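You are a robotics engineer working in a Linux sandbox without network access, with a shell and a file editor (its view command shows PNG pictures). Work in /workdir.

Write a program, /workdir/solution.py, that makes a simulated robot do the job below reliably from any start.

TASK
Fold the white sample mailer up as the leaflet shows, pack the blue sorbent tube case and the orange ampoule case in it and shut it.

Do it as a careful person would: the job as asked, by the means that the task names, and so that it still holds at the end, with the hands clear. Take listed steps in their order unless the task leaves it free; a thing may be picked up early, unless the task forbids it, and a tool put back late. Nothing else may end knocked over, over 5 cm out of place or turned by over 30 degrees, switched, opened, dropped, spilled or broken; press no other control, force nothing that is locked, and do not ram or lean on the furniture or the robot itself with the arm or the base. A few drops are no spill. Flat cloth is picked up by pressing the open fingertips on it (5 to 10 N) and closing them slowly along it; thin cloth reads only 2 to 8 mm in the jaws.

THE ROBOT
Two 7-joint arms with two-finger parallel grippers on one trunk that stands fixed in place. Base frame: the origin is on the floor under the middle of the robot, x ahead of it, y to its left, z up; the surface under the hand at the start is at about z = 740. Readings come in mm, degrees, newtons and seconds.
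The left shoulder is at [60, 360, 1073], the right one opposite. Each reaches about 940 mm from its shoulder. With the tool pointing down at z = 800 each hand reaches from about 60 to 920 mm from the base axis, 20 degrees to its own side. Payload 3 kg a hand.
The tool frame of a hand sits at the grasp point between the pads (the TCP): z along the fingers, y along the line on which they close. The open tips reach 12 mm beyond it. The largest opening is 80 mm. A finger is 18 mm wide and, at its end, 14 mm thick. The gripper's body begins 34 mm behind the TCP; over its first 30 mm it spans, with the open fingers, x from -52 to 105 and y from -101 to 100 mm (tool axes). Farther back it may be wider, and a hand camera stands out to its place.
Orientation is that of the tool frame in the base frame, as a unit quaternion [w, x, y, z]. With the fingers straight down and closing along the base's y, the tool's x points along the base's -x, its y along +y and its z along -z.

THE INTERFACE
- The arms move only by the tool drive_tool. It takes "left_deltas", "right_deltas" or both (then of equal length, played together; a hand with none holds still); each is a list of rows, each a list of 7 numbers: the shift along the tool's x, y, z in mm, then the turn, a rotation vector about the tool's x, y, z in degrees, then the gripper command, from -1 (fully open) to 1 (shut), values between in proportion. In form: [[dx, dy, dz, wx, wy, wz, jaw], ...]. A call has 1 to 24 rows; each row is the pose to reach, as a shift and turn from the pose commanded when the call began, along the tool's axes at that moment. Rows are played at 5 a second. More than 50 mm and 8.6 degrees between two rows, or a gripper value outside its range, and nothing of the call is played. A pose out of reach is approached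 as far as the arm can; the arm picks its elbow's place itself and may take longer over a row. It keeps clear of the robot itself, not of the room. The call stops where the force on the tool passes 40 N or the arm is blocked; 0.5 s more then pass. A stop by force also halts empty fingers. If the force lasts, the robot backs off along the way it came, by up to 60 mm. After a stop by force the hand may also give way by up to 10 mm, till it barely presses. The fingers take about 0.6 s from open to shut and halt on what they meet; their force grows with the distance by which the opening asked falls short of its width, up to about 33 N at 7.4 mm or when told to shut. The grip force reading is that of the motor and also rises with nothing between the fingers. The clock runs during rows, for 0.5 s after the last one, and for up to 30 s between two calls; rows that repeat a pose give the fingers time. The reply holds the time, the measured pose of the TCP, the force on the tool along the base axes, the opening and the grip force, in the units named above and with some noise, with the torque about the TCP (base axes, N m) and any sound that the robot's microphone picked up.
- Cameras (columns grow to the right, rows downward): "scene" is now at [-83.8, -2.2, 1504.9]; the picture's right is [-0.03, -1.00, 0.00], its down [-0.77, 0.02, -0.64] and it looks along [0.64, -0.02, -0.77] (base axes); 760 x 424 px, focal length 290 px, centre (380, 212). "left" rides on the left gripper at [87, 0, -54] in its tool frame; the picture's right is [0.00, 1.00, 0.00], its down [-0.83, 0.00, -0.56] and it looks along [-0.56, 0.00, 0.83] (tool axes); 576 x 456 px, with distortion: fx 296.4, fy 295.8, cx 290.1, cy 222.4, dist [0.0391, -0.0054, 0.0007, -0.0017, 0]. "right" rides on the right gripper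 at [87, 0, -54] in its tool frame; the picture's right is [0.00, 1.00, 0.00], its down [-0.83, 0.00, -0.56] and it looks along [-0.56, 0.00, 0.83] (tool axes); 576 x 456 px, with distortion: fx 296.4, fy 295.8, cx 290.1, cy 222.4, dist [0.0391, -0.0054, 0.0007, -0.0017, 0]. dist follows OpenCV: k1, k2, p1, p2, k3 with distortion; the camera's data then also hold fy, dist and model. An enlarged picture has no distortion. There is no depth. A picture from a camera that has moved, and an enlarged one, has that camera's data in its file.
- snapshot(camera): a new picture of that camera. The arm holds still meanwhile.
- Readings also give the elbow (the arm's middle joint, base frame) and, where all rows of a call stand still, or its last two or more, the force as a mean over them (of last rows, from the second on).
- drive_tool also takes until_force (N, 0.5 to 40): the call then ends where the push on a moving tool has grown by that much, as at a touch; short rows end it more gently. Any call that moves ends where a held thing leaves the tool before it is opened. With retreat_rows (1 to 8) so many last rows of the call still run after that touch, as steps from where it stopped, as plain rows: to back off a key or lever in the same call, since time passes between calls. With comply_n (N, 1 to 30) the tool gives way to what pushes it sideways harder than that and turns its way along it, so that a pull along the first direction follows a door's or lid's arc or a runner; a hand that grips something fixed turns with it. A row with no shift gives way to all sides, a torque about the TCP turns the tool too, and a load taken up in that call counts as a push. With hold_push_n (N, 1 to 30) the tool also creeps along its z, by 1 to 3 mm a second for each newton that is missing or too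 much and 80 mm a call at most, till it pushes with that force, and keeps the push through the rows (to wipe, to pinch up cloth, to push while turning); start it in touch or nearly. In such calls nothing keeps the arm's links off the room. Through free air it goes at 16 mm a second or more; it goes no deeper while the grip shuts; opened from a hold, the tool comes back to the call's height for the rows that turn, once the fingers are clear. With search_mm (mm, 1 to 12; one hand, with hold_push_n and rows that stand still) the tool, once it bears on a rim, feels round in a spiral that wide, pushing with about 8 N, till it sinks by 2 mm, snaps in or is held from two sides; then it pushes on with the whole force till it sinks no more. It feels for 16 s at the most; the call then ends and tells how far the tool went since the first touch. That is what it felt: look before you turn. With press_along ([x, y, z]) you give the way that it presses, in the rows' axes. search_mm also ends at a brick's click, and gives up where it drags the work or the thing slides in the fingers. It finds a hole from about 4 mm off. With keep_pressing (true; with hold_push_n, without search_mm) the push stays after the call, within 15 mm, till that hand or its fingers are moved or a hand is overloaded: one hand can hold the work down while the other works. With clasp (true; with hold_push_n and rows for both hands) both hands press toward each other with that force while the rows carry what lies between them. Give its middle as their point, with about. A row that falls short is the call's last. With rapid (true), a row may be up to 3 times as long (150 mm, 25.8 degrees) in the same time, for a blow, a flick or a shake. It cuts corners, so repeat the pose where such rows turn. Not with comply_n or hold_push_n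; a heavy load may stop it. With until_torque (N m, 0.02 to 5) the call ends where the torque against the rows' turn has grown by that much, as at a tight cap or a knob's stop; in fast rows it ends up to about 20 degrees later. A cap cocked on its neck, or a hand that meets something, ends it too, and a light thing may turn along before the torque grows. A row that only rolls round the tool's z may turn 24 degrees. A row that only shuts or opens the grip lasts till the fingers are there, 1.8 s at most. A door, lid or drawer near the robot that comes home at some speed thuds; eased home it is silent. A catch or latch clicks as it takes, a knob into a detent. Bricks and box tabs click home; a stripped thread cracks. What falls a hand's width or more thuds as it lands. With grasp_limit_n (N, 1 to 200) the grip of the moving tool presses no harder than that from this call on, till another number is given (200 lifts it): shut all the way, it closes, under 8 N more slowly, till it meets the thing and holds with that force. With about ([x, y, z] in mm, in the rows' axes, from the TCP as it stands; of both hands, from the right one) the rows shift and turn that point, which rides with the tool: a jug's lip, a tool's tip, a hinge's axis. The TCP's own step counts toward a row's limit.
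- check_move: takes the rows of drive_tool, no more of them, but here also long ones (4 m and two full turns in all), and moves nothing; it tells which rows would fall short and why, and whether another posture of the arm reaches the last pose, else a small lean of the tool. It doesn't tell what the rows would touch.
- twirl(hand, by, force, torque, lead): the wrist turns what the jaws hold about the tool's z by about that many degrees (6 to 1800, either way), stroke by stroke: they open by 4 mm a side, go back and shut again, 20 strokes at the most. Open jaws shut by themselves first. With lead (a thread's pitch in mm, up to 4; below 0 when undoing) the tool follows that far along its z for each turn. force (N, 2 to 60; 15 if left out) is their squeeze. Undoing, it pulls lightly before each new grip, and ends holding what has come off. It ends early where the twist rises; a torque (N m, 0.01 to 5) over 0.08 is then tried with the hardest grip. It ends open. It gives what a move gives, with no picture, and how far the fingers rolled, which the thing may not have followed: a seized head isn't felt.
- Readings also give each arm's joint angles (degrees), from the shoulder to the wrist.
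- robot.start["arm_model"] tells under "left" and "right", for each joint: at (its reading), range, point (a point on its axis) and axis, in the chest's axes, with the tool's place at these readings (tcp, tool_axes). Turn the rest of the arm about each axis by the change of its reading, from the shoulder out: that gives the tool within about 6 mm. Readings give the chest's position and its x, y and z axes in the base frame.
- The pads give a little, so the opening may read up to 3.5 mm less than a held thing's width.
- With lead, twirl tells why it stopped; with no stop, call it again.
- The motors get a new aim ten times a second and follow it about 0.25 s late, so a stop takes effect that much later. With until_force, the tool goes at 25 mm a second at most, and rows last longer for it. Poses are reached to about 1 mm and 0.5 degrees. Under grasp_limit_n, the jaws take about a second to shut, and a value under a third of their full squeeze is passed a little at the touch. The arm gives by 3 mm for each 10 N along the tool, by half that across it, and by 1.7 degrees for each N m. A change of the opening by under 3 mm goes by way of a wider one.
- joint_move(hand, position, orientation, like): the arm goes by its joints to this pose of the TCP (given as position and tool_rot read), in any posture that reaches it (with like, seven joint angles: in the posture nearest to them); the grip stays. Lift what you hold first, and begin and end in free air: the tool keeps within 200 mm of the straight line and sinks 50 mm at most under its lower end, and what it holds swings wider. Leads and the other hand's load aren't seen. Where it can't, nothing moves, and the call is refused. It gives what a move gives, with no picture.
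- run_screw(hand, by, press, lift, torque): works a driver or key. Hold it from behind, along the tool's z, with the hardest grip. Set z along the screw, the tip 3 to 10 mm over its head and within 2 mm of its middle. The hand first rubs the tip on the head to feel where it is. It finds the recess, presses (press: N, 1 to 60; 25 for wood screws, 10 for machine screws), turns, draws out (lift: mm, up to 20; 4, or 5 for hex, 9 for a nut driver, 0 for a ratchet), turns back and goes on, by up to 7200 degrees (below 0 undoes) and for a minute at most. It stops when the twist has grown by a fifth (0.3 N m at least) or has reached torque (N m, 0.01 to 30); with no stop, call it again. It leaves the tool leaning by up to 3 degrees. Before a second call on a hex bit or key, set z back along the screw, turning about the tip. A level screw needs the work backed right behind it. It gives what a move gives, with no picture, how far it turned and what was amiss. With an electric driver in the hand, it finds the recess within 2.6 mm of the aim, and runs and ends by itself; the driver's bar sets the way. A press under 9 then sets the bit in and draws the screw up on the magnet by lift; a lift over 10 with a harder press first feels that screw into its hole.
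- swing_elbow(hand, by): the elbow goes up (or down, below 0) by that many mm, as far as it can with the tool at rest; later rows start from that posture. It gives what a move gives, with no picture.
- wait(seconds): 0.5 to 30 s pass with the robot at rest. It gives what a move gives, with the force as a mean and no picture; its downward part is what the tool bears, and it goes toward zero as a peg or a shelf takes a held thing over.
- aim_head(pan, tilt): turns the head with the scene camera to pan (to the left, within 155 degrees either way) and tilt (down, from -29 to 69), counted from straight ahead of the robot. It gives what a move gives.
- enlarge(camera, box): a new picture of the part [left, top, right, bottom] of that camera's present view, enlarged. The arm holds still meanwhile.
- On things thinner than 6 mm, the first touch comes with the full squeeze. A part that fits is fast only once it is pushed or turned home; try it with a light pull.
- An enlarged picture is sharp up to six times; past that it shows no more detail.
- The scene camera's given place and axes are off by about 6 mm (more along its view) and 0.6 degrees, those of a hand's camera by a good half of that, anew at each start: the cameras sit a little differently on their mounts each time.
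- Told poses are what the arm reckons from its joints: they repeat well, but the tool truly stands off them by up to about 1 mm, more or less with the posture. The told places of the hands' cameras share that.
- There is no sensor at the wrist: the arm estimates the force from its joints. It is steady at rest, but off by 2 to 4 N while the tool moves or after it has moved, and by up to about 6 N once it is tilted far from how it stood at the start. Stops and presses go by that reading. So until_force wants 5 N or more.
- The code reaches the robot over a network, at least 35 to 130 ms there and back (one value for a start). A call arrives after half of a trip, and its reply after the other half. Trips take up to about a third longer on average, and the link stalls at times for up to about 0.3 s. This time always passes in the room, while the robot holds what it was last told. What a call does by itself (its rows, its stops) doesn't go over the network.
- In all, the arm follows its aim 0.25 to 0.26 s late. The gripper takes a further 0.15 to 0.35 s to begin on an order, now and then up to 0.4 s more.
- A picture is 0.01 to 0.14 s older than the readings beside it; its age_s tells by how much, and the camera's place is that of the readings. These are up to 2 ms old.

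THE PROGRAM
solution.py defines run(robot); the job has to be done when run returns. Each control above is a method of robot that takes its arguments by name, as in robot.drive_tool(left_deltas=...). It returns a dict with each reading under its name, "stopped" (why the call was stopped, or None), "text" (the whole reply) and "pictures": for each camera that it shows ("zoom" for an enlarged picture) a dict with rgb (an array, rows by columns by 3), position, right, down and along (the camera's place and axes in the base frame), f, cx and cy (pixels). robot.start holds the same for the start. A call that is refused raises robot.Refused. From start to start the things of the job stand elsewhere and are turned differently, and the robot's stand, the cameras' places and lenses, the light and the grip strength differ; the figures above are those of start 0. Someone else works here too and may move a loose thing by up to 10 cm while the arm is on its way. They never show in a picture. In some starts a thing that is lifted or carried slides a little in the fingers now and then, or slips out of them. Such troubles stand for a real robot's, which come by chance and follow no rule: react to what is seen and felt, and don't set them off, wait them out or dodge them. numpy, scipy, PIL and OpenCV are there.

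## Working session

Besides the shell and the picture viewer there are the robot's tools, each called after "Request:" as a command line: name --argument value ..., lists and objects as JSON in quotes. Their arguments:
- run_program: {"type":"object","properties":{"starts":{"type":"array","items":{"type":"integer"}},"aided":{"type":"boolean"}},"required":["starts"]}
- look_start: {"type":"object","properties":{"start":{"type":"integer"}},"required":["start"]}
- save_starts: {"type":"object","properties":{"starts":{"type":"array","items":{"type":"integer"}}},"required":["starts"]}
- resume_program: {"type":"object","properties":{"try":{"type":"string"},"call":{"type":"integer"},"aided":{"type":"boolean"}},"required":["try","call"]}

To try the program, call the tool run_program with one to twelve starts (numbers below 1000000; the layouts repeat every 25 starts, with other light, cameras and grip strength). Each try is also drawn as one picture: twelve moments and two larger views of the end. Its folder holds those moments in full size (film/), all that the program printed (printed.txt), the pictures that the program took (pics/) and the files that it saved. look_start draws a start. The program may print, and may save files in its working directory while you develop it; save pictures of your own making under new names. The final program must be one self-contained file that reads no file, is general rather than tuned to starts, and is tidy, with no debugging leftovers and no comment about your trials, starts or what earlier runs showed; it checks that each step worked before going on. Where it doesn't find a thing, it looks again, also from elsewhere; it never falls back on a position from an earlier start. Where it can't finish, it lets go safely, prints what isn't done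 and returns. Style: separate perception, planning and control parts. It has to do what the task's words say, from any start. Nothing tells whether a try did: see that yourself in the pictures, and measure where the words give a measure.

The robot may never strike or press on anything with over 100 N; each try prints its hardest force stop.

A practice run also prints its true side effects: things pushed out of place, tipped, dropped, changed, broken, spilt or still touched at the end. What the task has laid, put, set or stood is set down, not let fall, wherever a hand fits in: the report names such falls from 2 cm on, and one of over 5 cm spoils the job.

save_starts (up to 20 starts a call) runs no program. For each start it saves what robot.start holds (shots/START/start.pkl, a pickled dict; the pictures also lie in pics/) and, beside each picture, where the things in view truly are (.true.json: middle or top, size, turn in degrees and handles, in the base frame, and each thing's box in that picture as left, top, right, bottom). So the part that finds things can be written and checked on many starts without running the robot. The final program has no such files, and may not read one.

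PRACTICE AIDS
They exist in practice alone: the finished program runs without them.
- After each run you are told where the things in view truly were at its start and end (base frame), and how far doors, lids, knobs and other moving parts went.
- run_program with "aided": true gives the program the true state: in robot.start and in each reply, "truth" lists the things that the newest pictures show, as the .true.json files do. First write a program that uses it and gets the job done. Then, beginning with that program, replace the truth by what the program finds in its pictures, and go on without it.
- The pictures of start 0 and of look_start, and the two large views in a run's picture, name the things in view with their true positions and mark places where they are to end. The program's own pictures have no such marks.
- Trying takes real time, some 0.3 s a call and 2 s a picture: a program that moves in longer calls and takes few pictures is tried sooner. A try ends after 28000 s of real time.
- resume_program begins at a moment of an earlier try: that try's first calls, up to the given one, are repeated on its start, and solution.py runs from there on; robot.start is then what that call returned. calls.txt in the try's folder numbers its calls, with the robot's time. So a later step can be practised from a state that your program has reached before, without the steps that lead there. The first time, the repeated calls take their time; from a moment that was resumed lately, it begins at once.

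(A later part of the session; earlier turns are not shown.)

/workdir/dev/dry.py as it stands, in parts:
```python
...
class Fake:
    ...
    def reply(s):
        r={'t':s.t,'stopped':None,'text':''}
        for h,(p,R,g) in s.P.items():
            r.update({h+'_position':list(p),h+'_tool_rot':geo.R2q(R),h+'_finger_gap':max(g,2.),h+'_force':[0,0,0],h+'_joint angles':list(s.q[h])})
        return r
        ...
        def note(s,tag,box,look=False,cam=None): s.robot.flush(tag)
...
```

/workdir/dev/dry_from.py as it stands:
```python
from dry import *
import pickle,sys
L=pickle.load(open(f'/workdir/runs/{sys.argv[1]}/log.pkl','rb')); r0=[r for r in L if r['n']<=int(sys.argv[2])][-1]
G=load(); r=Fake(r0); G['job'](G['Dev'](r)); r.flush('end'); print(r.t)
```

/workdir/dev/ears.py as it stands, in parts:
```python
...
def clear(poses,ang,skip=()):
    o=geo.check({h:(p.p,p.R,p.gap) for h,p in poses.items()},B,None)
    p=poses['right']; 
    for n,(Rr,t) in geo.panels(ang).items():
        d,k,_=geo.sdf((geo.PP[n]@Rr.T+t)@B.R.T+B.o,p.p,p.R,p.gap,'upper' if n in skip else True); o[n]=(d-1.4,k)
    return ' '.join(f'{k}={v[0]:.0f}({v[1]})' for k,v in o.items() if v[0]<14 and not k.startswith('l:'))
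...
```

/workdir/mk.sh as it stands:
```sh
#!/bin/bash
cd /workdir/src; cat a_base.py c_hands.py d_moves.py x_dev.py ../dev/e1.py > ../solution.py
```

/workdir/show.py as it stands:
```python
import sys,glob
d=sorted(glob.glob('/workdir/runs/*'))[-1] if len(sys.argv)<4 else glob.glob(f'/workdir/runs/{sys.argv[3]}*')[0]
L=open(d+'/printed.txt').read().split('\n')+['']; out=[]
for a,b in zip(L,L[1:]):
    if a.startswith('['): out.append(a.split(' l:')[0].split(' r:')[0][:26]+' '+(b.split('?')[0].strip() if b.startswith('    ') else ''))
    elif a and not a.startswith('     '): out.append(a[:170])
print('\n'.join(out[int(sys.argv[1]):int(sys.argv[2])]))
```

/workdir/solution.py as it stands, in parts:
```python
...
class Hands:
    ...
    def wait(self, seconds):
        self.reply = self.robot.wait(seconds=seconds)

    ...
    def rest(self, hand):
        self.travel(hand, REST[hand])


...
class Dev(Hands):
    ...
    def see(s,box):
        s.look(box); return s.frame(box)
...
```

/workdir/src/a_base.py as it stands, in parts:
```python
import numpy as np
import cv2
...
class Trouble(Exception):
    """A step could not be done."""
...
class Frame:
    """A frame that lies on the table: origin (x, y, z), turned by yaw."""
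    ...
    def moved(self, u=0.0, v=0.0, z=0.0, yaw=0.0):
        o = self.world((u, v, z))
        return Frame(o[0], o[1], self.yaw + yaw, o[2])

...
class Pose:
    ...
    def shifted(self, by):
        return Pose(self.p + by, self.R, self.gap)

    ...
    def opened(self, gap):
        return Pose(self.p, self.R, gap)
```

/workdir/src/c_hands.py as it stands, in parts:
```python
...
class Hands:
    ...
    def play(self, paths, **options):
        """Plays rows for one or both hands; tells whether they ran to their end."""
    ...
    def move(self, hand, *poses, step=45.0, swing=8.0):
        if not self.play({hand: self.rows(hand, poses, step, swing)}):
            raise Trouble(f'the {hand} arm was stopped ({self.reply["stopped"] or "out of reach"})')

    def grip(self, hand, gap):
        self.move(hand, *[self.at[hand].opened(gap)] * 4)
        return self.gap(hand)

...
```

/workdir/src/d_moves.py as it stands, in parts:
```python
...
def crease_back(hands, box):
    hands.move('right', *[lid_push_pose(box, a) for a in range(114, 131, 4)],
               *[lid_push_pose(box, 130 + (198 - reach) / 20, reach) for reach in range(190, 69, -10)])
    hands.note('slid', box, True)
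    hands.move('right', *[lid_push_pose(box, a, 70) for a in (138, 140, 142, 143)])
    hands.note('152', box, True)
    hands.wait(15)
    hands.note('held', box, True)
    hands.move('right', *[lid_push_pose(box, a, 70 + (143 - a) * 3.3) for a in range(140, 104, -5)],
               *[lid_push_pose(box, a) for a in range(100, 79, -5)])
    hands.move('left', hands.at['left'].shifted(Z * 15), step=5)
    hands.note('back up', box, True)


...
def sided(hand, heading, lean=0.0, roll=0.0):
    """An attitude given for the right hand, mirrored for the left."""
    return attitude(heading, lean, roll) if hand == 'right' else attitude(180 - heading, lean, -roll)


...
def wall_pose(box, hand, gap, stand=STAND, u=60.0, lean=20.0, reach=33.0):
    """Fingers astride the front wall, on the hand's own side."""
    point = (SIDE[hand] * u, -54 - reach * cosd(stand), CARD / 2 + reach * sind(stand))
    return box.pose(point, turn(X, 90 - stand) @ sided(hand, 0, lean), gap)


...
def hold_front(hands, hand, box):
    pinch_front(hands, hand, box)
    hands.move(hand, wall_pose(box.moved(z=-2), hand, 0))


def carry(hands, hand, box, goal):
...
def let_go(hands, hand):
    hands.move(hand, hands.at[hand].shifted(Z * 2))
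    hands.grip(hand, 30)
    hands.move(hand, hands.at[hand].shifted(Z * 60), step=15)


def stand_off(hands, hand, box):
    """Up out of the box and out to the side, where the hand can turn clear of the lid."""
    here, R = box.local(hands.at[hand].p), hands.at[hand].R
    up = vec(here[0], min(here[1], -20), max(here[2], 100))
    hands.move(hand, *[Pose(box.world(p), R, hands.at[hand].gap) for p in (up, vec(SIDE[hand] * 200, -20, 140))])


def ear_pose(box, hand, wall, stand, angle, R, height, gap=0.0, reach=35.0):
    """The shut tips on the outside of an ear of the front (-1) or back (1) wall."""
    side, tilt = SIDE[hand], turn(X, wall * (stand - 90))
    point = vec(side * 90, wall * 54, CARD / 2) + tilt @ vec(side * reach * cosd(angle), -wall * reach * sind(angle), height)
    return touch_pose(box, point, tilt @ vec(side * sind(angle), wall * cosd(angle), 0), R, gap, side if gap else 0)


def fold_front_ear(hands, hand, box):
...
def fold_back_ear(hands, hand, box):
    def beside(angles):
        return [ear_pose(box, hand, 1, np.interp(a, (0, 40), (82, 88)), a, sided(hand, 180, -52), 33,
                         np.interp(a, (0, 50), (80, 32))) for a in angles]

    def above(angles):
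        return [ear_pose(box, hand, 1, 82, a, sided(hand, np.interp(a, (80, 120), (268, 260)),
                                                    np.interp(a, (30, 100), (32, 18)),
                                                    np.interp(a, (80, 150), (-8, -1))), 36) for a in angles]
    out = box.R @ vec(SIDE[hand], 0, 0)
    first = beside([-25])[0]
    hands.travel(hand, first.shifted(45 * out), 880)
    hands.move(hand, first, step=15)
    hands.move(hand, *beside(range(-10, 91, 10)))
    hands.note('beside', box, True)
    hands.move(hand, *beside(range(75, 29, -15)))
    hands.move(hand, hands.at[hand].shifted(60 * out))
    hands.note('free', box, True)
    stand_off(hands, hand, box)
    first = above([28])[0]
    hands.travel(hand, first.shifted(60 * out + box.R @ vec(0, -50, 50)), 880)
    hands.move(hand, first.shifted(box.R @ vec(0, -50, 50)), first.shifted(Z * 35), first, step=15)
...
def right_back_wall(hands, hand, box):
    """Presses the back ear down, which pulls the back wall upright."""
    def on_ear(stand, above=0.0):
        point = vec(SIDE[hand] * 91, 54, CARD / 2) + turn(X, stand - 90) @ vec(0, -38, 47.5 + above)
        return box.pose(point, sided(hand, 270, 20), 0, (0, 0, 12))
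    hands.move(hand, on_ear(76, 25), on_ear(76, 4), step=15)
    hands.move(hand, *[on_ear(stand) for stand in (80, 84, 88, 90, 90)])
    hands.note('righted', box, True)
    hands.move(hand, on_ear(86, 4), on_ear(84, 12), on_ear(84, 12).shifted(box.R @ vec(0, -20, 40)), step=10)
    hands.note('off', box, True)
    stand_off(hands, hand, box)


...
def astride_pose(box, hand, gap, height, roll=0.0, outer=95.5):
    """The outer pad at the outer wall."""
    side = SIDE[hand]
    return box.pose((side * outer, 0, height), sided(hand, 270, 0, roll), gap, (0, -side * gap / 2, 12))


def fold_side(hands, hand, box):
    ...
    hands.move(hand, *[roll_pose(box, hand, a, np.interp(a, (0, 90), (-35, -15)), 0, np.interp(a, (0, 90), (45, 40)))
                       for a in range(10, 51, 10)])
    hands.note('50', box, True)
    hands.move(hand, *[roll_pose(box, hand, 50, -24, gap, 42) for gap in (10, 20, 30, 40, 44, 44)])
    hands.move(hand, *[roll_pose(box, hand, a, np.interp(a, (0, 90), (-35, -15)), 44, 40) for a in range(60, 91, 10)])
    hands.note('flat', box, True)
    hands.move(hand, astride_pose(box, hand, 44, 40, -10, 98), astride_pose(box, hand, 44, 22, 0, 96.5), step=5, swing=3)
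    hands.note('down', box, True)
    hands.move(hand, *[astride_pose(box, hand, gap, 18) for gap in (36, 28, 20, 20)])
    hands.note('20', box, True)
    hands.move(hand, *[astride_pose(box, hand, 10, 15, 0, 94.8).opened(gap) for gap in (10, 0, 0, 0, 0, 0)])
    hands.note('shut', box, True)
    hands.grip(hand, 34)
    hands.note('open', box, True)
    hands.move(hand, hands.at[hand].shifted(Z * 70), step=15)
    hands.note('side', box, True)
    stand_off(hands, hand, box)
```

Request:
resume_program --try "032_start0" --call 54 --aided true

```text
start 0: the program ran to its end; ended at 316 s after 107 calls; force stops 0; side effects: sample mailer front is still touched; sample mailer left inner is still touched; picture: runs/035_start0/film.png
truly, at the start (base frame, mm): white sample mailer middle [546.0, -134.0, 741.0], turned -93.0 degrees; blue sorbent tube case middle [584.0, 268.0, 752.0], turned 52.0 degrees; white sample mailer inside top [550.0, -134.0, 743.0], turned -93.0 degrees; orange ampoule case middle [650.0, 215.0, 752.0], turned 52.0 degrees; grey post tray middle [617.0, 242.0, 744.0], turned 52.0 degrees; white sample mailer right back ear middle [621.0, -252.0, 741.0], turned to 0.0 degrees (shut 90.0, open 0.0); white sample mailer right outer wall middle [538.0, -257.0, 741.0], turned to -0.0 degrees (shut 90.0, open 0.0); white sample mailer right wall top middle [536.0, -290.0, 741.0], turned to 0.0 degrees (shut 90.0, open 0.0); white sample mailer right lid wing middle [705.0, -247.0, 741.0], turned to 0.0 degrees (shut 90.0, open 0.0); white sample mailer right inner wall middle [534.0, -322.0, 741.0], turned to 0.0 degrees (shut 90.0, open 0.0); white sample mailer back wall middle [629.0, -139.0, 741.0], turned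 to -0.0 degrees (shut 90.0, open 0.0); white sample mailer left inner wall middle [557.0, 54.0, 741.0], turned to 0.0 degrees (shut 90.0, open 0.0); white sample mailer right front ear middle [457.0, -242.0, 741.0], turned to -0.0 degrees (shut 90.0, open 0.0); white sample mailer lid middle [711.0, -144.0, 741.0], turned to -0.0 degrees (shut 90.0, open 0.0); white sample mailer left wall top middle [555.0, 22.0, 741.0], turned to 0.0 degrees (shut 90.0, open 0.0); white sample mailer front wall middle [462.0, -129.0, 741.0], turned to 0.0 degrees (shut 90.0, open 0.0)
truly, at the end (base frame, mm): white sample mailer middle [599.0, -200.0, 742.0], turned -90.0 degrees; blue sorbent tube case middle [584.0, 268.0, 752.0], turned 52.0 degrees; white sample mailer inside top [603.0, -200.0, 743.0], turned -90.0 degrees; white sample mailer left inner wall middle [599.0, -120.0, 775.0], turned to 101.2 degrees (shut 90.0, open 0.0); white sample mailer left outer wall middle [599.0, -106.0, 771.0], turned to 89.1 degrees (shut 90.0, open 0.0); white sample mailer left wall top middle [599.0, -109.0, 802.0], turned to 64.7 degrees (shut 90.0, open 0.0); white sample mailer left front ear middle [567.0, -110.0, 770.0], turned to 89.4 degrees (shut 90.0, open 0.0); white sample mailer left back ear middle [634.0, -110.0, 773.0], turned to 89.3 degrees (shut 90.0, open 0.0); white sample mailer right front ear middle [568.0, -292.0, 770.0], turned to 86.1 degrees (shut 90.0, open 0.0); white sample mailer front wall middle [544.0, -200.0, 771.0], turned to 88.1 degrees (shut 90.0, open 0.0); white sample mailer right outer wall middle [599.0, -323.0, 742.0], turned to 0.8 degrees (shut 90.0, open 0.0); white sample mailer right back ear middle [635.0, -293.0, 773.0], turned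 to 82.5 degrees (shut 90.0, open 0.0); white sample mailer back wall middle [658.0, -200.0, 771.0], turned to 80.0 degrees (shut 90.0, open 0.0); white sample mailer left lid wing middle [672.0, -97.0, 852.0], turned to 0.1 degrees (shut 90.0, open 0.0); white sample mailer right wall top middle [599.0, -356.0, 742.0], turned to 0.7 degrees (shut 90.0, open 0.0); white sample mailer lid middle [672.0, -200.0, 851.0], turned to 0.4 degrees (shut 90.0, open 0.0)
truly, parts that move: white sample mailer right back ear turns from 90 (shut) to 0 (open) degrees: 0 at the start, -9.1 to 144.9 on the way, 82.5 at the end; white sample mailer right outer wall turns from 90 (shut) to 0 (open) degrees: -0 at the start, -0.5 to 3.8 on the way, 0.8 at the end; white sample mailer right wall top turns from 90 (shut) to 0 (open) degrees: 0 at the start, -0.6 to 0.8 on the way, 0.7 at the end; white sample mailer right lid wing turns from 90 (shut) to 0 (open) degrees: 0 at the start, 0 to 0.1 on the way, 0.1 at the end; white sample mailer right inner wall turns from 90 (shut) to 0 (open) degrees: 0 at the start, 0 to 0.8 on the way, 0.5 at the end; white sample mailer back wall turns from 90 (shut) to 0 (open) degrees: -0 at the start, -0 to 140.5 on the way, 80 at the end; white sample mailer left inner wall turns from 90 (shut) to 0 (open) degrees: 0 at the start, 0 to 101.2 on the way, 101.2 at the end; white sample mailer right front ear turns from 90 (shut) to 0 (open) degrees: -0 at the start, -0.9 to 149.1 on the way, 86.1 at the end
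F[-0.4  0.4  0.5] g0.0 r:e[ 0.6 -1.   1.4] F[1.3 2.3 2.2] g2.8
      box [ 0.4 -0.2] 0.0 z0 tilt0 F=88 B=76 lfe=87 rfe=86 lbe=85 rbe=83 ?T,rw
[82] righted t=284 l:e[ 1.9 -1.2  1.8] F[-0.4 -0.8  3.2] g0.0 r:e[ 0.5 -1.   1.4] F[0.8 1.  6.8] g2.8
      box [ 0.2 -0.2] 0.0 z0 tilt0 F=88 B=88 lfe=87 rfe=86 lbe=87 rbe=83 ?T,ri
[84] off t=286 l:e[ 0.5 -0.8 -0.3] F[0.1 1.6 0.2] g0.0 r:e[ 0.4 -0.9  1.4] F[-1.1  0.8  3.9] g2.8
      box [-0.  -0.2] 0.0 z1 tilt0 F=88 B=82 lfe=87 rfe=86 lbe=85 rbe=83 ?li,rw
[89] under t=296 l:e[ 0.4 -0.4  0.1] F[-1.8  1.4  2.4] g0.0 r:e[ 0.7 -0.6 -0.3] F[-0.2  1.4 -2. ] g2.8
      box [ 2.  -0.2] 0.6 z22 tilt12 F=82 B=80 lfe=87 rfe=86 lbe=85 rbe=82 ro=4 ?T,lw
[91] down t=298 l:e[ 0.2 -0.5 -0.3] F[-2.1  1.7  0.4] g0.0 r:e[ 1.5 -0.9  1.4] F[0.6 0.6 4.3] g2.8
      box [ 1.4 -0. ] 0.0 z1 tilt0 F=88 B=79 lfe=87 rfe=86 lbe=85 rbe=82 lo=10 lt=6 li=5 ?T,lw
[93] 62 t=300 l:e[ 0.9 -0.5 -0.3] F[-2.6  1.7  1.2] g0.0 r:e[ 1.3 -0.9  1.4] F[-0.5  2.2  4. ] g2.8
      box [ 1.4 -0. ] 0.0 z1 tilt0 F=88 B=79 lfe=87 rfe=86 lbe=85 rbe=82 lo=56 lt=8 li=7 ?L,T
[95] spun t=303 l:e[ 1.3 -0.4 -0. ] F[0.3 0.9 1. ] g0.0 r:e[ 1.2 -1.2  1.4] F[0.  0.9 4.7] g2.8
      box [ 1. -1.] 0.0 z3 tilt2 F=90 B=79 lfe=87 rfe=86 lbe=85 rbe=82 lo=58 lt=5 li=4 ?L,T
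[97] 90 t=306 l:e[ 0.6  0.2 -0.5] F[-1.7  0.1  0. ] g0.0 r:e[ 1.1 -1.1  1.4] F[0.2 1.4 5.3] g2.8
      box [ 1.  -0.2] 0.0 z1 tilt0 F=88 B=79 lfe=89 rfe=86 lbe=88 rbe=82 lo=86 lt=5 li=4 ?T,rw
[99] 50 t=308 l:e[-0.5 -0.3  0.1] F[-3.1  1.6  2.4] g0.0 r:e[ 1.3 -1.2  1.4] F[ 0.9 -0.8  5.9] g2.8
      box [ 1.4 -0.2] 0.0 z1 tilt0 F=88 B=79 lfe=90 rfe=86 lbe=91 rbe=82 lo=90 lt=38 li=12 ?T,rw
[102] flat t=311 l:e[-0.5 -0.1  1.1] F[-0.7  1.7  2.3] g44.0 r:e[ 1.4 -1.1  1.3] F[ 0.3 -0.4  7.3] g2.8
      box [ 1.6 -0. ] -0.5 z0 tilt0 F=88 B=79 lfe=90 rfe=86 lbe=94 rbe=82 lo=90 lt=66 li=25 ?T,rw
[104] down t=314 l:e[ 0.5 -0.7 -0.3] F[ 0.1 -1.2  0.5] g44.3 r:e[ 1.1 -1.2  1.3] F[ 0.7 -0.2  6.2] g2.8
      box [ 1. -1.] 0.0 z1 tilt0 F=88 B=80 lfe=89 rfe=86 lbe=89 rbe=82 lo=88 lt=71 li=72 ?T,rw
   > 106 stopped in row 4 (left hand): the held thing left the tool; the commanded pose is now the measured one
TROUBLE the left arm was stopped (stopped in row 4 (left hand): the held thing left the tool; the commanded pose is now the measured one)
[106] trouble t=316 l:e[0. 0. 0.] F[1.7 1.6 0.3] g23.2 r:e[ 0.1 -1.8  1. ] F[-1.1  0.9  1.5] g2.8
      box [-0. -1.] 0.0 z1 tilt0 F=88 B=80 lfe=89 rfe=86 lbe=89 rbe=82 lo=89 lt=65 li=100 ?T,rw
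```

```bash
cd /workdir && python3 show.py 0 26
```

```text
[3] slid t=104 box [ 0.1 -0.4] 0.0 z0 tilt0 F=83 B=135 L=4 lbe=-1 rbe=-1
[5] 152 t=106 box [-0.3 -0.7] 0.0 z0 tilt0 F=83 B=140 L=5 lbe=-6 rbe=-6
[7] held t=122 box [-0.3 -0.7] 0.0 z0 tilt0 F=83 B=140 L=5 lbe=-9 rbe=-9
[10] back up t=126 box [ 0.3 -2. ] 0.5 z1 tilt0 F=83 B=82 L=1 lbe=-1 rbe=-1
[23] carried t=158 box [ 0.2 -0. ] 0.0 z1 tilt0 F=88 B=77 lbe=-1 rbe=-1
[26] ear t=165 box [-0.4  1. ] 0.0 z1 tilt0 F=87 B=77 rfe=149 lbe=-1 rbe=-1
[30] front ear t=177 box [ 0.6 -0. ] 0.0 z1 tilt0 F=88 B=77 rfe=86 lbe=-1 rbe=-1
[34] beside t=185 box [ 0.4 -0.2] 0.0 z1 tilt0 F=88 B=92 rfe=89 lbe=-1 rbe=89
[37] free t=188 box [ 0.4 -0. ] 0.0 z0 tilt0 F=88 B=82 rfe=86 lbe=-1 rbe=44
[41] behind t=197 box [ 0.8 -0. ] 0.0 z1 tilt0 F=88 B=82 rfe=86 lbe=-1 rbe=44
[43] above t=201 box [-0.4  1. ] 0.5 z1 tilt0 F=88 B=80 rfe=86 lbe=-1 rbe=145
[47] back ear t=212 box [0.2 0.2] 0.0 z1 tilt0 F=88 B=76 rfe=86 lbe=-1 rbe=83
[55] changed t=226 box [-0.  -0.2] 0.0 z0 tilt0 F=88 B=76 rfe=86 lbe=-1 rbe=83
[58] ear t=234 box [ 0.8 -0. ] 0.0 z1 tilt0 F=88 B=76 lfe=148 rfe=86 lbe=-1 rbe=83
[62] front ear t=246 box [ 0.2 -0. ] 0.0 z1 tilt0 F=88 B=76 lfe=87 rfe=86 lbe=-1 rbe=83
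[66] beside t=254 box [ 0.2 -1. ] 0.5 z1 tilt0 F=88 B=92 lfe=90 rfe=86 lbe=90 rbe=83
[69] free t=257 box [-0.  -0.2] 0.0 z1 tilt0 F=88 B=82 lfe=87 rfe=86 lbe=44 rbe=83
[73] behind t=266 box [-0.  -0.2] 0.0 z1 tilt0 F=88 B=82 lfe=87 rfe=86 lbe=44 rbe=83
[75] above t=269 box [ 0.8 -0. ] 0.0 z0 tilt0 F=88 B=79 lfe=87 rfe=86 lbe=145 rbe=83
[79] back ear t=281 box [ 0.4 -0.2] 0.0 z0 tilt0 F=88 B=76 lfe=87 rfe=86 lbe=85 rbe=83
[82] righted t=284 box [ 0.2 -0.2] 0.0 z0 tilt0 F=88 B=88 lfe=87 rfe=86 lbe=87 rbe=83
[84] off t=286 box [-0.  -0.2] 0.0 z1 tilt0 F=88 B=82 lfe=87 rfe=86 lbe=85 rbe=83
[89] under t=296 box [ 2.  -0.2] 0.6 z22 tilt12 F=82 B=80 lfe=87 rfe=86 lbe=85 rbe=82 ro=4
[91] down t=298 box [ 1.4 -0. ] 0.0 z1 tilt0 F=88 B=79 lfe=87 rfe=86 lbe=85 rbe=82 lo=10 lt=6 li=5
[93] 62 t=300 box [ 1.4 -0. ] 0.0 z1 tilt0 F=88 B=79 lfe=87 rfe=86 lbe=85 rbe=82 lo=56 lt=8 li=7
[95] spun t=303 box [ 1. -1.] 0.0 z3 tilt2 F=90 B=79 lfe=87 rfe=86 lbe=85 rbe=82 lo=58 lt=5 li=4
```

```bash
cd /workdir && tail -5 runs/035_start0/calls.txt; python3 - <<'E'
s=open('src/c_hands.py').read()
s=s.replace("""        if not self.play({hand: self.rows(hand, poses, step, swing)}):
            raise Trouble(f'the {hand} arm was stopped ({self.reply["stopped"] or "out of reach"})')
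""","""        rows = self.rows(hand, poses, step, swing)
        while rows:
            part, rows = rows[:24], rows[24:]
            if not self.play({hand: part}):
                stop = re.search(r'row (\\d+).*held thing left', self.reply['stopped'] or '')
                if not stop:
                    raise Trouble(f'the {hand} arm was stopped ({self.reply["stopped"] or "out of reach"})')
                rows = self.rows(hand, part[int(stop.group(1)):] + rows, step, swing)
""")
open('src/c_hands.py','w').write(s)
s=open('src/a_base.py').read()
s=s.replace("import numpy as np","import re\n\nimport numpy as np")
open('src/a_base.py','w').write(s)
E
cat > dev/e1.py <<'E'
def job(H):
    H.B=box=Frame(600,-200,-90); hand='left'; hands=H
    H.at['right']=wall_pose(box.moved(z=-2),'right',0)
    H.at['left']=astride_pose(box,hand,44,22,0,96.5)
    for z in (16,12):
        hands.move(hand, astride_pose(box, hand, 44, z),step=2)
        hands.note(f'z{z}', box, True)
    for gaps in ((36,30,30),(24,20,20)):
        hands.move(hand, *[astride_pose(box, hand, gap, 12) for gap in gaps])
        hands.note(gaps[-1], box, True)
    hands.move(hand, *[astride_pose(box, hand, 10, 12, 0, 94.8).opened(gap) for gap in (10, 0, 0, 0, 0, 0)])
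    hands.note('shut', box, True)
    hands.move(hand, *[astride_pose(box, hand, 10, z, 0, 94.8).opened(0) for z in (10,8,6,6)])
    hands.note('pressed', box, True)
    hands.grip(hand, 34)
    hands.note('open', box, True)
    hands.move(hand, hands.at[hand].shifted(Z * 70), step=15)
    hands.note('side', box, True)
    stand_off(H,hand,box)
    H.note('end',box,True)
E
./mk.sh
```

```text
157 310.8 s enlarge
158 313.7 s drive_tool
159 313.8 s enlarge
160 315.6 s drive_tool
161 315.7 s enlarge
```

Request:
resume_program --try "035_start0" --call 157 --aided true

```text
start 0: the program ran to its end; ended at 326 s after 19 calls; force stops 0; side effects: sample mailer front is still touched; picture: runs/036_start0/film.png
truly, at the start (base frame, mm): white sample mailer middle [546.0, -134.0, 741.0], turned -93.0 degrees; blue sorbent tube case middle [584.0, 268.0, 752.0], turned 52.0 degrees; white sample mailer inside top [550.0, -134.0, 743.0], turned -93.0 degrees; orange ampoule case middle [650.0, 215.0, 752.0], turned 52.0 degrees; grey post tray middle [617.0, 242.0, 744.0], turned 52.0 degrees; white sample mailer right back ear middle [621.0, -252.0, 741.0], turned to 0.0 degrees (shut 90.0, open 0.0); white sample mailer right outer wall middle [538.0, -257.0, 741.0], turned to -0.0 degrees (shut 90.0, open 0.0); white sample mailer right wall top middle [536.0, -290.0, 741.0], turned to 0.0 degrees (shut 90.0, open 0.0); white sample mailer right lid wing middle [705.0, -247.0, 741.0], turned to 0.0 degrees (shut 90.0, open 0.0); white sample mailer right inner wall middle [534.0, -322.0, 741.0], turned to 0.0 degrees (shut 90.0, open 0.0); white sample mailer back wall middle [629.0, -139.0, 741.0], turned to -0.0 degrees (shut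 90.0, open 0.0); white sample mailer left inner wall middle [557.0, 54.0, 741.0], turned to 0.0 degrees (shut 90.0, open 0.0); white sample mailer right front ear middle [457.0, -242.0, 741.0], turned to -0.0 degrees (shut 90.0, open 0.0); white sample mailer lid middle [711.0, -144.0, 741.0], turned to -0.0 degrees (shut 90.0, open 0.0); white sample mailer left wall top middle [555.0, 22.0, 741.0], turned to 0.0 degrees (shut 90.0, open 0.0); white sample mailer front wall middle [462.0, -129.0, 741.0], turned to 0.0 degrees (shut 90.0, open 0.0)
truly, at the end (base frame, mm): white sample mailer middle [599.0, -200.0, 742.0], turned -90.0 degrees; blue sorbent tube case middle [584.0, 268.0, 752.0], turned 52.0 degrees; white sample mailer inside top [603.0, -200.0, 743.0], turned -90.0 degrees; white sample mailer right front ear middle [568.0, -292.0, 770.0], turned to 86.1 degrees (shut 90.0, open 0.0); white sample mailer front wall middle [544.0, -200.0, 771.0], turned to 88.1 degrees (shut 90.0, open 0.0); white sample mailer right outer wall middle [599.0, -323.0, 742.0], turned to 0.7 degrees (shut 90.0, open 0.0); white sample mailer right back ear middle [635.0, -293.0, 773.0], turned to 82.5 degrees (shut 90.0, open 0.0); white sample mailer right wall top middle [599.0, -356.0, 742.0], turned to 0.7 degrees (shut 90.0, open 0.0); white sample mailer left wall top middle [599.0, -70.0, 791.0], turned to 39.9 degrees (shut 90.0, open 0.0); white sample mailer back wall middle [658.0, -201.0, 771.0], turned to 80.3 degrees (shut 90.0, open 0.0); white sample mailer left inner wall middle [599.0, -95.0, 810.0], turned to 56.0 degrees (shut 90.0, open 0.0); white sample mailer right inner wall middle [599.0, -389.0, 743.0], turned to 0.5 degrees (shut 90.0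, open 0.0); white sample mailer right lid wing middle [672.0, -304.0, 852.0], turned to 0.1 degrees (shut 90.0, open 0.0); white sample mailer left lid wing middle [672.0, -97.0, 852.0], turned to 0.1 degrees (shut 90.0, open 0.0); white sample mailer lid middle [672.0, -201.0, 851.0], turned to 0.4 degrees (shut 90.0, open 0.0); white sample mailer left front ear middle [568.0, -109.0, 770.0], turned to 86.9 degrees (shut 90.0, open 0.0)
truly, parts that move: white sample mailer right back ear turns from 90 (shut) to 0 (open) degrees: 0 at the start, -9.1 to 144.9 on the way, 82.5 at the end; white sample mailer right outer wall turns from 90 (shut) to 0 (open) degrees: -0 at the start, -0.5 to 3.8 on the way, 0.7 at the end; white sample mailer right wall top turns from 90 (shut) to 0 (open) degrees: 0 at the start, -0.6 to 0.8 on the way, 0.7 at the end; white sample mailer right lid wing turns from 90 (shut) to 0 (open) degrees: 0 at the start, 0 to 0.1 on the way, 0.1 at the end; white sample mailer right inner wall turns from 90 (shut) to 0 (open) degrees: 0 at the start, 0 to 0.8 on the way, 0.5 at the end; white sample mailer back wall turns from 90 (shut) to 0 (open) degrees: -0 at the start, -0 to 140.5 on the way, 80.3 at the end; white sample mailer left inner wall turns from 90 (shut) to 0 (open) degrees: 0 at the start, 0 to 99.4 on the way, 56 at the end; white sample mailer right front ear turns from 90 (shut) to 0 (open) degrees: -0 at the start, -0.9 to 149.1 on the way, 86.1 at the end
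[1] z16 t=312 l:e[-0.8  0.1 36.7] F[-2.7  0.   3.1] g44.3 r:e[ 1.3 -1.1  1.3] F[2.  0.9 7.6] g2.8
      box [ 1.6 -0. ] -0.5 z0 tilt0 F=88 B=80 lfe=90 rfe=86 lbe=96 rbe=82 lo=90 lt=72 li=26 ?T,rw
[4] z12 t=313 l:e[-0.6  0.2 37.4] F[-4.2  0.2  5.8] g44.5 r:e[ 1.4 -1.1  1.3] F[1.7 0.2 7.6] g2.8
      box [ 1.6 -0. ] -0.5 z0 tilt0 F=88 B=80 lfe=90 rfe=86 lbe=97 rbe=82 lo=90 lt=74 li=28 ?T,rw
[6] 30 t=315 l:e[ 0.9 -0.2 34.4] F[-1.6  2.9  2.6] g30.6 r:e[ 2.3 -1.2  1.3] F[ 2.7 -1.2  7. ] g2.8
      box [ 2.6 -0. ] -0.5 z0 tilt0 F=88 B=80 lfe=90 rfe=86 lbe=96 rbe=82 lo=90 lt=74 li=47 ?T,rw
[8] 20 t=316 l:e[ 1.  -0.5 32.8] F[-1.6  2.6  1.8] g20.8 r:e[ 2.2 -1.2  1.3] F[ 4.  -0.5  6.5] g2.8
      box [ 2.6 -0. ] -0.5 z0 tilt0 F=88 B=80 lfe=90 rfe=86 lbe=94 rbe=82 lo=90 lt=72 li=72 ?T,rw
[10] shut t=318 l:e[ 0.7 -0.5 31.8] F[-2.2  1.   2.7] g12.5 r:e[ 2.  -1.3  1.3] F[ 2.8 -0.4  4.9] g2.8
      box [ 2.4 -0.2] -0.5 z0 tilt0 F=88 B=81 lfe=89 rfe=86 lbe=89 rbe=82 lo=89 lt=72 li=98 ?T,rw
[12] pressed t=320 l:e[ 0.8 -0.5 37.8] F[-6.3 -2.4 12.8] g12.4 r:e[ 2.  -1.3  1.3] F[ 4.2 -0.2  5.3] g2.8
      box [ 2.4 -0. ] -0.5 z0 tilt0 F=88 B=81 lfe=89 rfe=86 lbe=89 rbe=82 lo=89 lt=72 li=99 ?T,rw
[14] open t=322 l:e[ 0.4 -1.  38. ] F[2.  0.6 1.8] g34.1 r:e[ 1.  -1.3  1.1] F[ 0.9 -0.4  6.5] g2.8
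      box [ 1. -1.] 0.0 z0 tilt0 F=88 B=81 lfe=89 rfe=86 lbe=89 rbe=82 lo=86 lt=57 li=77 ?T,rw
[16] side t=324 l:e[-14.8  -0.4  28.7] F[-1.1 -0.3 -0.4] g34.0 r:e[ 0.7 -1.3  1.1] F[-1.1  1.9  4. ] g2.8
      box [ 0.8 -1. ] 0.0 z1 tilt0 F=88 B=80 lfe=87 rfe=86 lbe=85 rbe=82 lo=52 lt=40 li=56 ?T,rw
[18] end t=326 l:e[-23.7  -0.5  -1.2] F[0.2 0.7 0.7] g34.0 r:e[ 0.6 -1.3  1.1] F[1.5 0.2 5.2] g2.8
      box [ 0.2 -1. ] 0.0 z1 tilt0 F=88 B=80 lfe=87 rfe=86 rbe=82 lo=51 lt=40 li=56 ?T,lbe
```

Request:
resume_program --try "035_start0" --call 158 --aided true

```text
start 0: the program ran to its end; ended at 329 s after 19 calls; force stops 0; side effects: sample mailer front is still touched; picture: runs/037_start0/film.png
truly, at the start (base frame, mm): white sample mailer middle [546.0, -134.0, 741.0], turned -93.0 degrees; blue sorbent tube case middle [584.0, 268.0, 752.0], turned 52.0 degrees; white sample mailer inside top [550.0, -134.0, 743.0], turned -93.0 degrees; orange ampoule case middle [650.0, 215.0, 752.0], turned 52.0 degrees; grey post tray middle [617.0, 242.0, 744.0], turned 52.0 degrees; white sample mailer right back ear middle [621.0, -252.0, 741.0], turned to 0.0 degrees (shut 90.0, open 0.0); white sample mailer right outer wall middle [538.0, -257.0, 741.0], turned to -0.0 degrees (shut 90.0, open 0.0); white sample mailer right wall top middle [536.0, -290.0, 741.0], turned to 0.0 degrees (shut 90.0, open 0.0); white sample mailer right lid wing middle [705.0, -247.0, 741.0], turned to 0.0 degrees (shut 90.0, open 0.0); white sample mailer right inner wall middle [534.0, -322.0, 741.0], turned to 0.0 degrees (shut 90.0, open 0.0); white sample mailer back wall middle [629.0, -139.0, 741.0], turned to -0.0 degrees (shut 90.0, open 0.0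); white sample mailer left inner wall middle [557.0, 54.0, 741.0], turned to 0.0 degrees (shut 90.0, open 0.0); white sample mailer right front ear middle [457.0, -242.0, 741.0], turned to -0.0 degrees (shut 90.0, open 0.0); white sample mailer lid middle [711.0, -144.0, 741.0], turned to -0.0 degrees (shut 90.0, open 0.0); white sample mailer left wall top middle [555.0, 22.0, 741.0], turned to 0.0 degrees (shut 90.0, open 0.0); white sample mailer front wall middle [462.0, -129.0, 741.0], turned to 0.0 degrees (shut 90.0, open 0.0)
truly, at the end (base frame, mm): white sample mailer middle [599.0, -201.0, 742.0], turned -90.0 degrees; blue sorbent tube case middle [584.0, 268.0, 752.0], turned 52.0 degrees; white sample mailer inside top [603.0, -201.0, 743.0], turned -90.0 degrees; orange ampoule case middle [650.0, 215.0, 752.0], turned 52.0 degrees; white sample mailer right front ear middle [568.0, -292.0, 770.0], turned to 86.1 degrees (shut 90.0, open 0.0); white sample mailer front wall middle [544.0, -201.0, 771.0], turned to 88.0 degrees (shut 90.0, open 0.0); white sample mailer right outer wall middle [599.0, -324.0, 742.0], turned to 0.7 degrees (shut 90.0, open 0.0); white sample mailer right back ear middle [635.0, -294.0, 773.0], turned to 82.5 degrees (shut 90.0, open 0.0); white sample mailer left wall top middle [599.0, -71.0, 791.0], turned to 38.7 degrees (shut 90.0, open 0.0); white sample mailer left inner wall middle [599.0, -97.0, 807.0], turned to 63.7 degrees (shut 90.0, open 0.0); white sample mailer back wall middle [659.0, -201.0, 771.0], turned to 79.9 degrees (shut 90.0, open 0.0); white sample mailer left lid wing middle [673.0, -97.0, 852.0], turned to 0.1 degrees (shut 90.0, open 0.0); white sample mailer right inner wall middle [599.0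, -389.0, 743.0], turned to 0.5 degrees (shut 90.0, open 0.0); white sample mailer left outer wall middle [599.0, -89.0, 765.0], turned to 51.2 degrees (shut 90.0, open 0.0); white sample mailer right lid wing middle [673.0, -304.0, 852.0], turned to 0.1 degrees (shut 90.0, open 0.0); white sample mailer left front ear middle [568.0, -110.0, 770.0], turned to 86.9 degrees (shut 90.0, open 0.0)
truly, parts that move: white sample mailer right back ear turns from 90 (shut) to 0 (open) degrees: 0 at the start, 0 to 82.5 on the way, 82.5 at the end; white sample mailer right outer wall turns from 90 (shut) to 0 (open) degrees: -0 at the start, -0 to 0.8 on the way, 0.7 at the end; white sample mailer right wall top turns from 90 (shut) to 0 (open) degrees: 0 at the start, 0 to 0 on the way, 0 at the end; white sample mailer right lid wing turns from 90 (shut) to 0 (open) degrees: 0 at the start, 0 to 0.1 on the way, 0.1 at the end; white sample mailer right inner wall turns from 90 (shut) to 0 (open) degrees: 0 at the start, 0 to 0.5 on the way, 0.5 at the end; white sample mailer back wall turns from 90 (shut) to 0 (open) degrees: -0 at the start, -0 to 81.8 on the way, 79.9 at the end; white sample mailer left inner wall turns from 90 (shut) to 0 (open) degrees: 0 at the start, 0 to 112.2 on the way, 63.7 at the end; white sample mailer right front ear turns from 90 (shut) to 0 (open) degrees: -0 at the start, -0 to 86.1 on the way, 86.1 at the end
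[1] z16 t=315 l:e[0.2 0.5 2. ] F[-1.2  0.1  4.1] g44.3 r:e[ 0.7 -1.5  1.2] F[-1.7 -0.8  7.3] g2.8
      box [ 0.6 -1. ] 0.0 z0 tilt0 F=88 B=80 lfe=89 rfe=86 lbe=89 rbe=82 lo=88 lt=70 li=72 ?T,rt,rw
[4] z12 t=316 l:e[0.8 0.7 5.7] F[-1.3 -0.9 10.4] g44.7 r:e[ 0.7 -1.5  1.2] F[-0.9  1.2  4.4] g2.8
      box [ 0.6 -1. ] 0.0 z0 tilt0 F=88 B=80 lfe=89 rfe=86 lbe=91 rbe=82 lo=89 lt=71 li=71 ?T,rt,rw
   > 6 stopped in row 3 (left hand): the held thing left the tool; the commanded pose is now the measured one
[6] 30 t=318 l:e[0. 0. 0.] F[-0.2 -0.4  1.3] g28.6 r:e[ 1.  -1.8  1.2] F[ 0.   1.  -0.4] g2.8
      box [ 1. -1.] 0.0 z0 tilt0 F=88 B=80 lfe=89 rfe=86 lbe=89 rbe=82 lo=88 lt=68 li=87 ?T,rt,rw
[8] 20 t=319 l:e[2.2 1.5 6. ] F[1.7 1.5 9.5] g20.4 r:e[ 1.5 -1.7  1.6] F[3.2 1.8 1.8] g2.8
      box [ 1.8 -0.8] 0.0 z1 tilt0 F=88 B=80 lfe=89 rfe=86 lbe=89 rbe=82 lo=89 lt=68 li=98 ?T,rt,rw
[10] shut t=322 l:e[0.9 1.5 5.8] F[-2.8 -3.6 13.6] g9.0 r:e[ 1.  -1.5  1.3] F[ 0.4  3.3 -2.4] g2.8
      box [ 1.  -0.2] 0.0 z1 tilt0 F=88 B=81 lfe=90 rfe=86 lbe=90 rbe=82 lo=90 lt=68 li=112 ?T,rt,rw
[12] pressed t=323 l:e[ 1.   1.6 11.8] F[-3.4 -3.4 22.3] g9.0 r:e[ 0.9 -1.6  1.4] F[ 1.3  3.6 -1.3] g2.8
      box [ 1.  -0.2] 0.0 z1 tilt0 F=88 B=82 lfe=90 rfe=86 lbe=90 rbe=82 lo=90 lt=68 li=112 ?T,rt,rw
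[14] open t=326 l:e[ 1.2  1.5 12.4] F[2.5 0.6 1.5] g34.1 r:e[ 0.8 -1.5  1.2] F[-0.8  1.7 -1.2] g2.8
      box [ 1.  -0.8] 0.0 z1 tilt0 F=88 B=82 lfe=89 rfe=86 lbe=89 rbe=82 lo=89 lt=63 li=100 ?T,rt,rw
[16] side t=328 l:e[ 0.   0.2 -0.9] F[-0.4  0.6 -1.2] g34.0 r:e[ 1.  -1.5  1.3] F[ 1.2  0.6 -2.2] g2.8
      box [ 1.  -0.8] 0.0 z1 tilt0 F=88 B=81 lfe=87 rfe=86 lbe=85 rbe=82 lo=56 lt=40 li=67 ?T,rt,rw
[18] end t=329 l:e[ 0.2 -0.6 -0.9] F[0.1 1.9 1.2] g34.0 r:e[ 1.  -1.6  1.5] F[-0.3  0.9 -2.1] g2.8
      box [ 1. -1.] 0.0 z1 tilt0 F=88 B=80 lfe=87 rfe=86 rbe=82 lo=51 lt=39 li=64 ?T,lbe,rt
```

```bash
cd /workdir && python3 - <<'E'
s=open('src/d_moves.py').read()
s=s.replace("(138, 140, 142, 143)","range(138, 153, 2)").replace("70 + (143 - a) * 3.3) for a in range(140, 104, -5)","70 + (152 - a) * 2.7) for a in range(150, 104, -5)")
s=s.replace("hands.wait(15)","hands.wait(20)")
s=s.replace("""ear_pose(box, hand, 1, np.interp(a, (0, 40), (82, 88)), a, sided(hand, 180, -52), 33,
                         np.interp(a, (0, 50), (80, 32))) for a in angles]""","""ear_pose(box, hand, 1, 88, a, sided(hand, 180, -54, np.interp(a, (-20, 40), (-10, 0))), 33,
                         np.interp(a, (-10, 50), (80, 32)), np.interp(a, (-45, -10), (42, 35))) for a in angles]""")
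s=s.replace("first = beside([-25])[0]","first = beside([-45])[0]").replace("beside(range(-10, 91, 10))","beside(range(-30, 91, 10))")
s=s.replace("ear_pose(box, hand, 1, 82, a, sided(hand, np.interp(a, (80, 120), (268, 260)),","ear_pose(box, hand, 1, 85, a, sided(hand, np.interp(a, (80, 120), (268, 260)),")
s=s.replace("on_ear(76, 25), on_ear(76, 4)","on_ear(82, 25), on_ear(82, 4)").replace("(80, 84, 88, 90, 90)","(84, 87, 90, 92, 92)").replace("on_ear(86, 4), on_ear(84, 12), on_ear(84, 12)","on_ear(90, 4), on_ear(90, 12), on_ear(90, 12)")
i=s.index("    hands.move(hand, *[astride_pose(box, hand, gap, 18)"); j=s.index("    hands.grip(hand, 34)")
s=s[:i]+'''    hands.move(hand, *[astride_pose(box, hand, gap, 17) for gap in (36, 28, 20, 20)])
    hands.note('20', box, True)
    hands.move(hand, *[astride_pose(box, hand, gap, 17, 0, 94.8) for gap in (14, 9, 9, 9)])
    hands.note('9', box, True)
    hands.move(hand, *[astride_pose(box, hand, 9, z, 0, 94.8) for z in (14, 11, 8, 8)])
    hands.note('pressed', box, True)
    hands.grip(hand, 0)
    hands.note('shut', box, True)
'''+s[j:]
open('src/d_moves.py','w').write(s)
E
cat > dev/e1.py <<'E'
def job(H):
    H.at['left'].gap=60; H.at['right'].gap=40
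    H.B=B=H.see(Frame(620,-160,-193))
    H.at['left']=H.at['left'].shifted(-Z*8.6)
    crease_back(H,B)
    H.rest('left'); H.rest('right')
    B=H.see(B)
    H.B=S=Frame(600,-200,-90)
    carry(H,'left',B,S)
    H.note('carried',S,True)
    A=H.robot.ang=dict(F=88,B=89,rbe=-22,lbe=-22); H.robot.B=S
    fold_front_ear(H,'right',S); A['rfe']=90
    fold_back_ear(H,'right',S); A['rbe']=90
    hold_front(H,'right',S)
    let_go(H,'left')
    H.note('changed',S,True)
    fold_front_ear(H,'left',S); A['lfe']=90
    fold_back_ear(H,'left',S); A['lbe']=90
    H.robot.skip=('lo','lt','li','lfe','lbe')
    right_back_wall(H,'left',S)
    fold_side(H,'left',S)
    H.rest('left')
    H.note('end',S,True)
E
./mk.sh; python3 dev/dry_from.py 032_start0 30 | cut -c1-190; cat > dev/t1.py <<'E'
from ears import *
exec(open('/workdir/solution.py').read().split('np.set_printoptions')[0])
B=Frame(580,-220,-90)
for Bs in (85,91):
  for a in (-45,-30,-20,-10,10,30,50,70,90):
    p=ear_pose(B,'right',1,88,a,sided('right',180,-54,np.interp(a,(-20,40),(-10,0))),33,np.interp(a,(-10,50),(80,32)),np.interp(a,(-45,-10),(42,35)))
    print(Bs,a,clear({'right':p},dict(F=88,B=Bs,L=1,rfe=87,rbe=max(a,-22))))
E
cd dev; python3 t1.py
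```

```text
ear #17 t=70 r:card=3(f+2-rfe #17.4)
behind #27 t=102 r:joint=11(q6 [ -5  36   1 133 -23 -22  19] #27.10) r:card=-7(block-rw #27.9)
above #28 t=105 r:card=-5(block-L #28.11)
back ear #30 t=116 r:card=-1(block-rw #29.4)
changed #37 t=128 r:card=-1(f-2-F #34.0) l:card=3(f-2-F #35.0)
behind #49 t=169 l:card=-7(block-lw #49.9)
above #50 t=172 l:card=-5(block-lw #50.0)
back ear #52 t=182 l:card=-1(block-lw #51.4)
righted #54 t=186 l:card=-1(block-lw #53.2)
under #59 t=197 arms=-25( #56.0) r:card=-0(f+2-F #58.0)
down #60 t=198 r:card=-1(f-2-F #60.2)
50 #64 t=207 l:card=3(block-lw #64.2)
flat #66 t=211 l:card=3(block-lw #66.3)
down #67 t=213 l:card=2(block-L #67.7)
20 #68 t=215 l:card=2(block-L #68.0)
9 #69 t=216 l:card=2(block-L #69.0)
pressed #70 t=218 l:card=2(block-lw #70.2)
shut #71 t=219 l:card=2(block-lw #71.0)
open #72 t=221 l:card=2(block-lw #72.0)
side #73 t=222 l:card=2(block-L #73.0)
227.1Traceback (most recent call last):
  File "/workdir/dev/t1.py", line 1, in <module>
    from ears import *
  File "/workdir/dev/ears.py", line 18, in <module>
    hold=wall_pose(B,-45,180,83,3,20)
  File "<string>", line 356, in wall_pose
KeyError: -45
```

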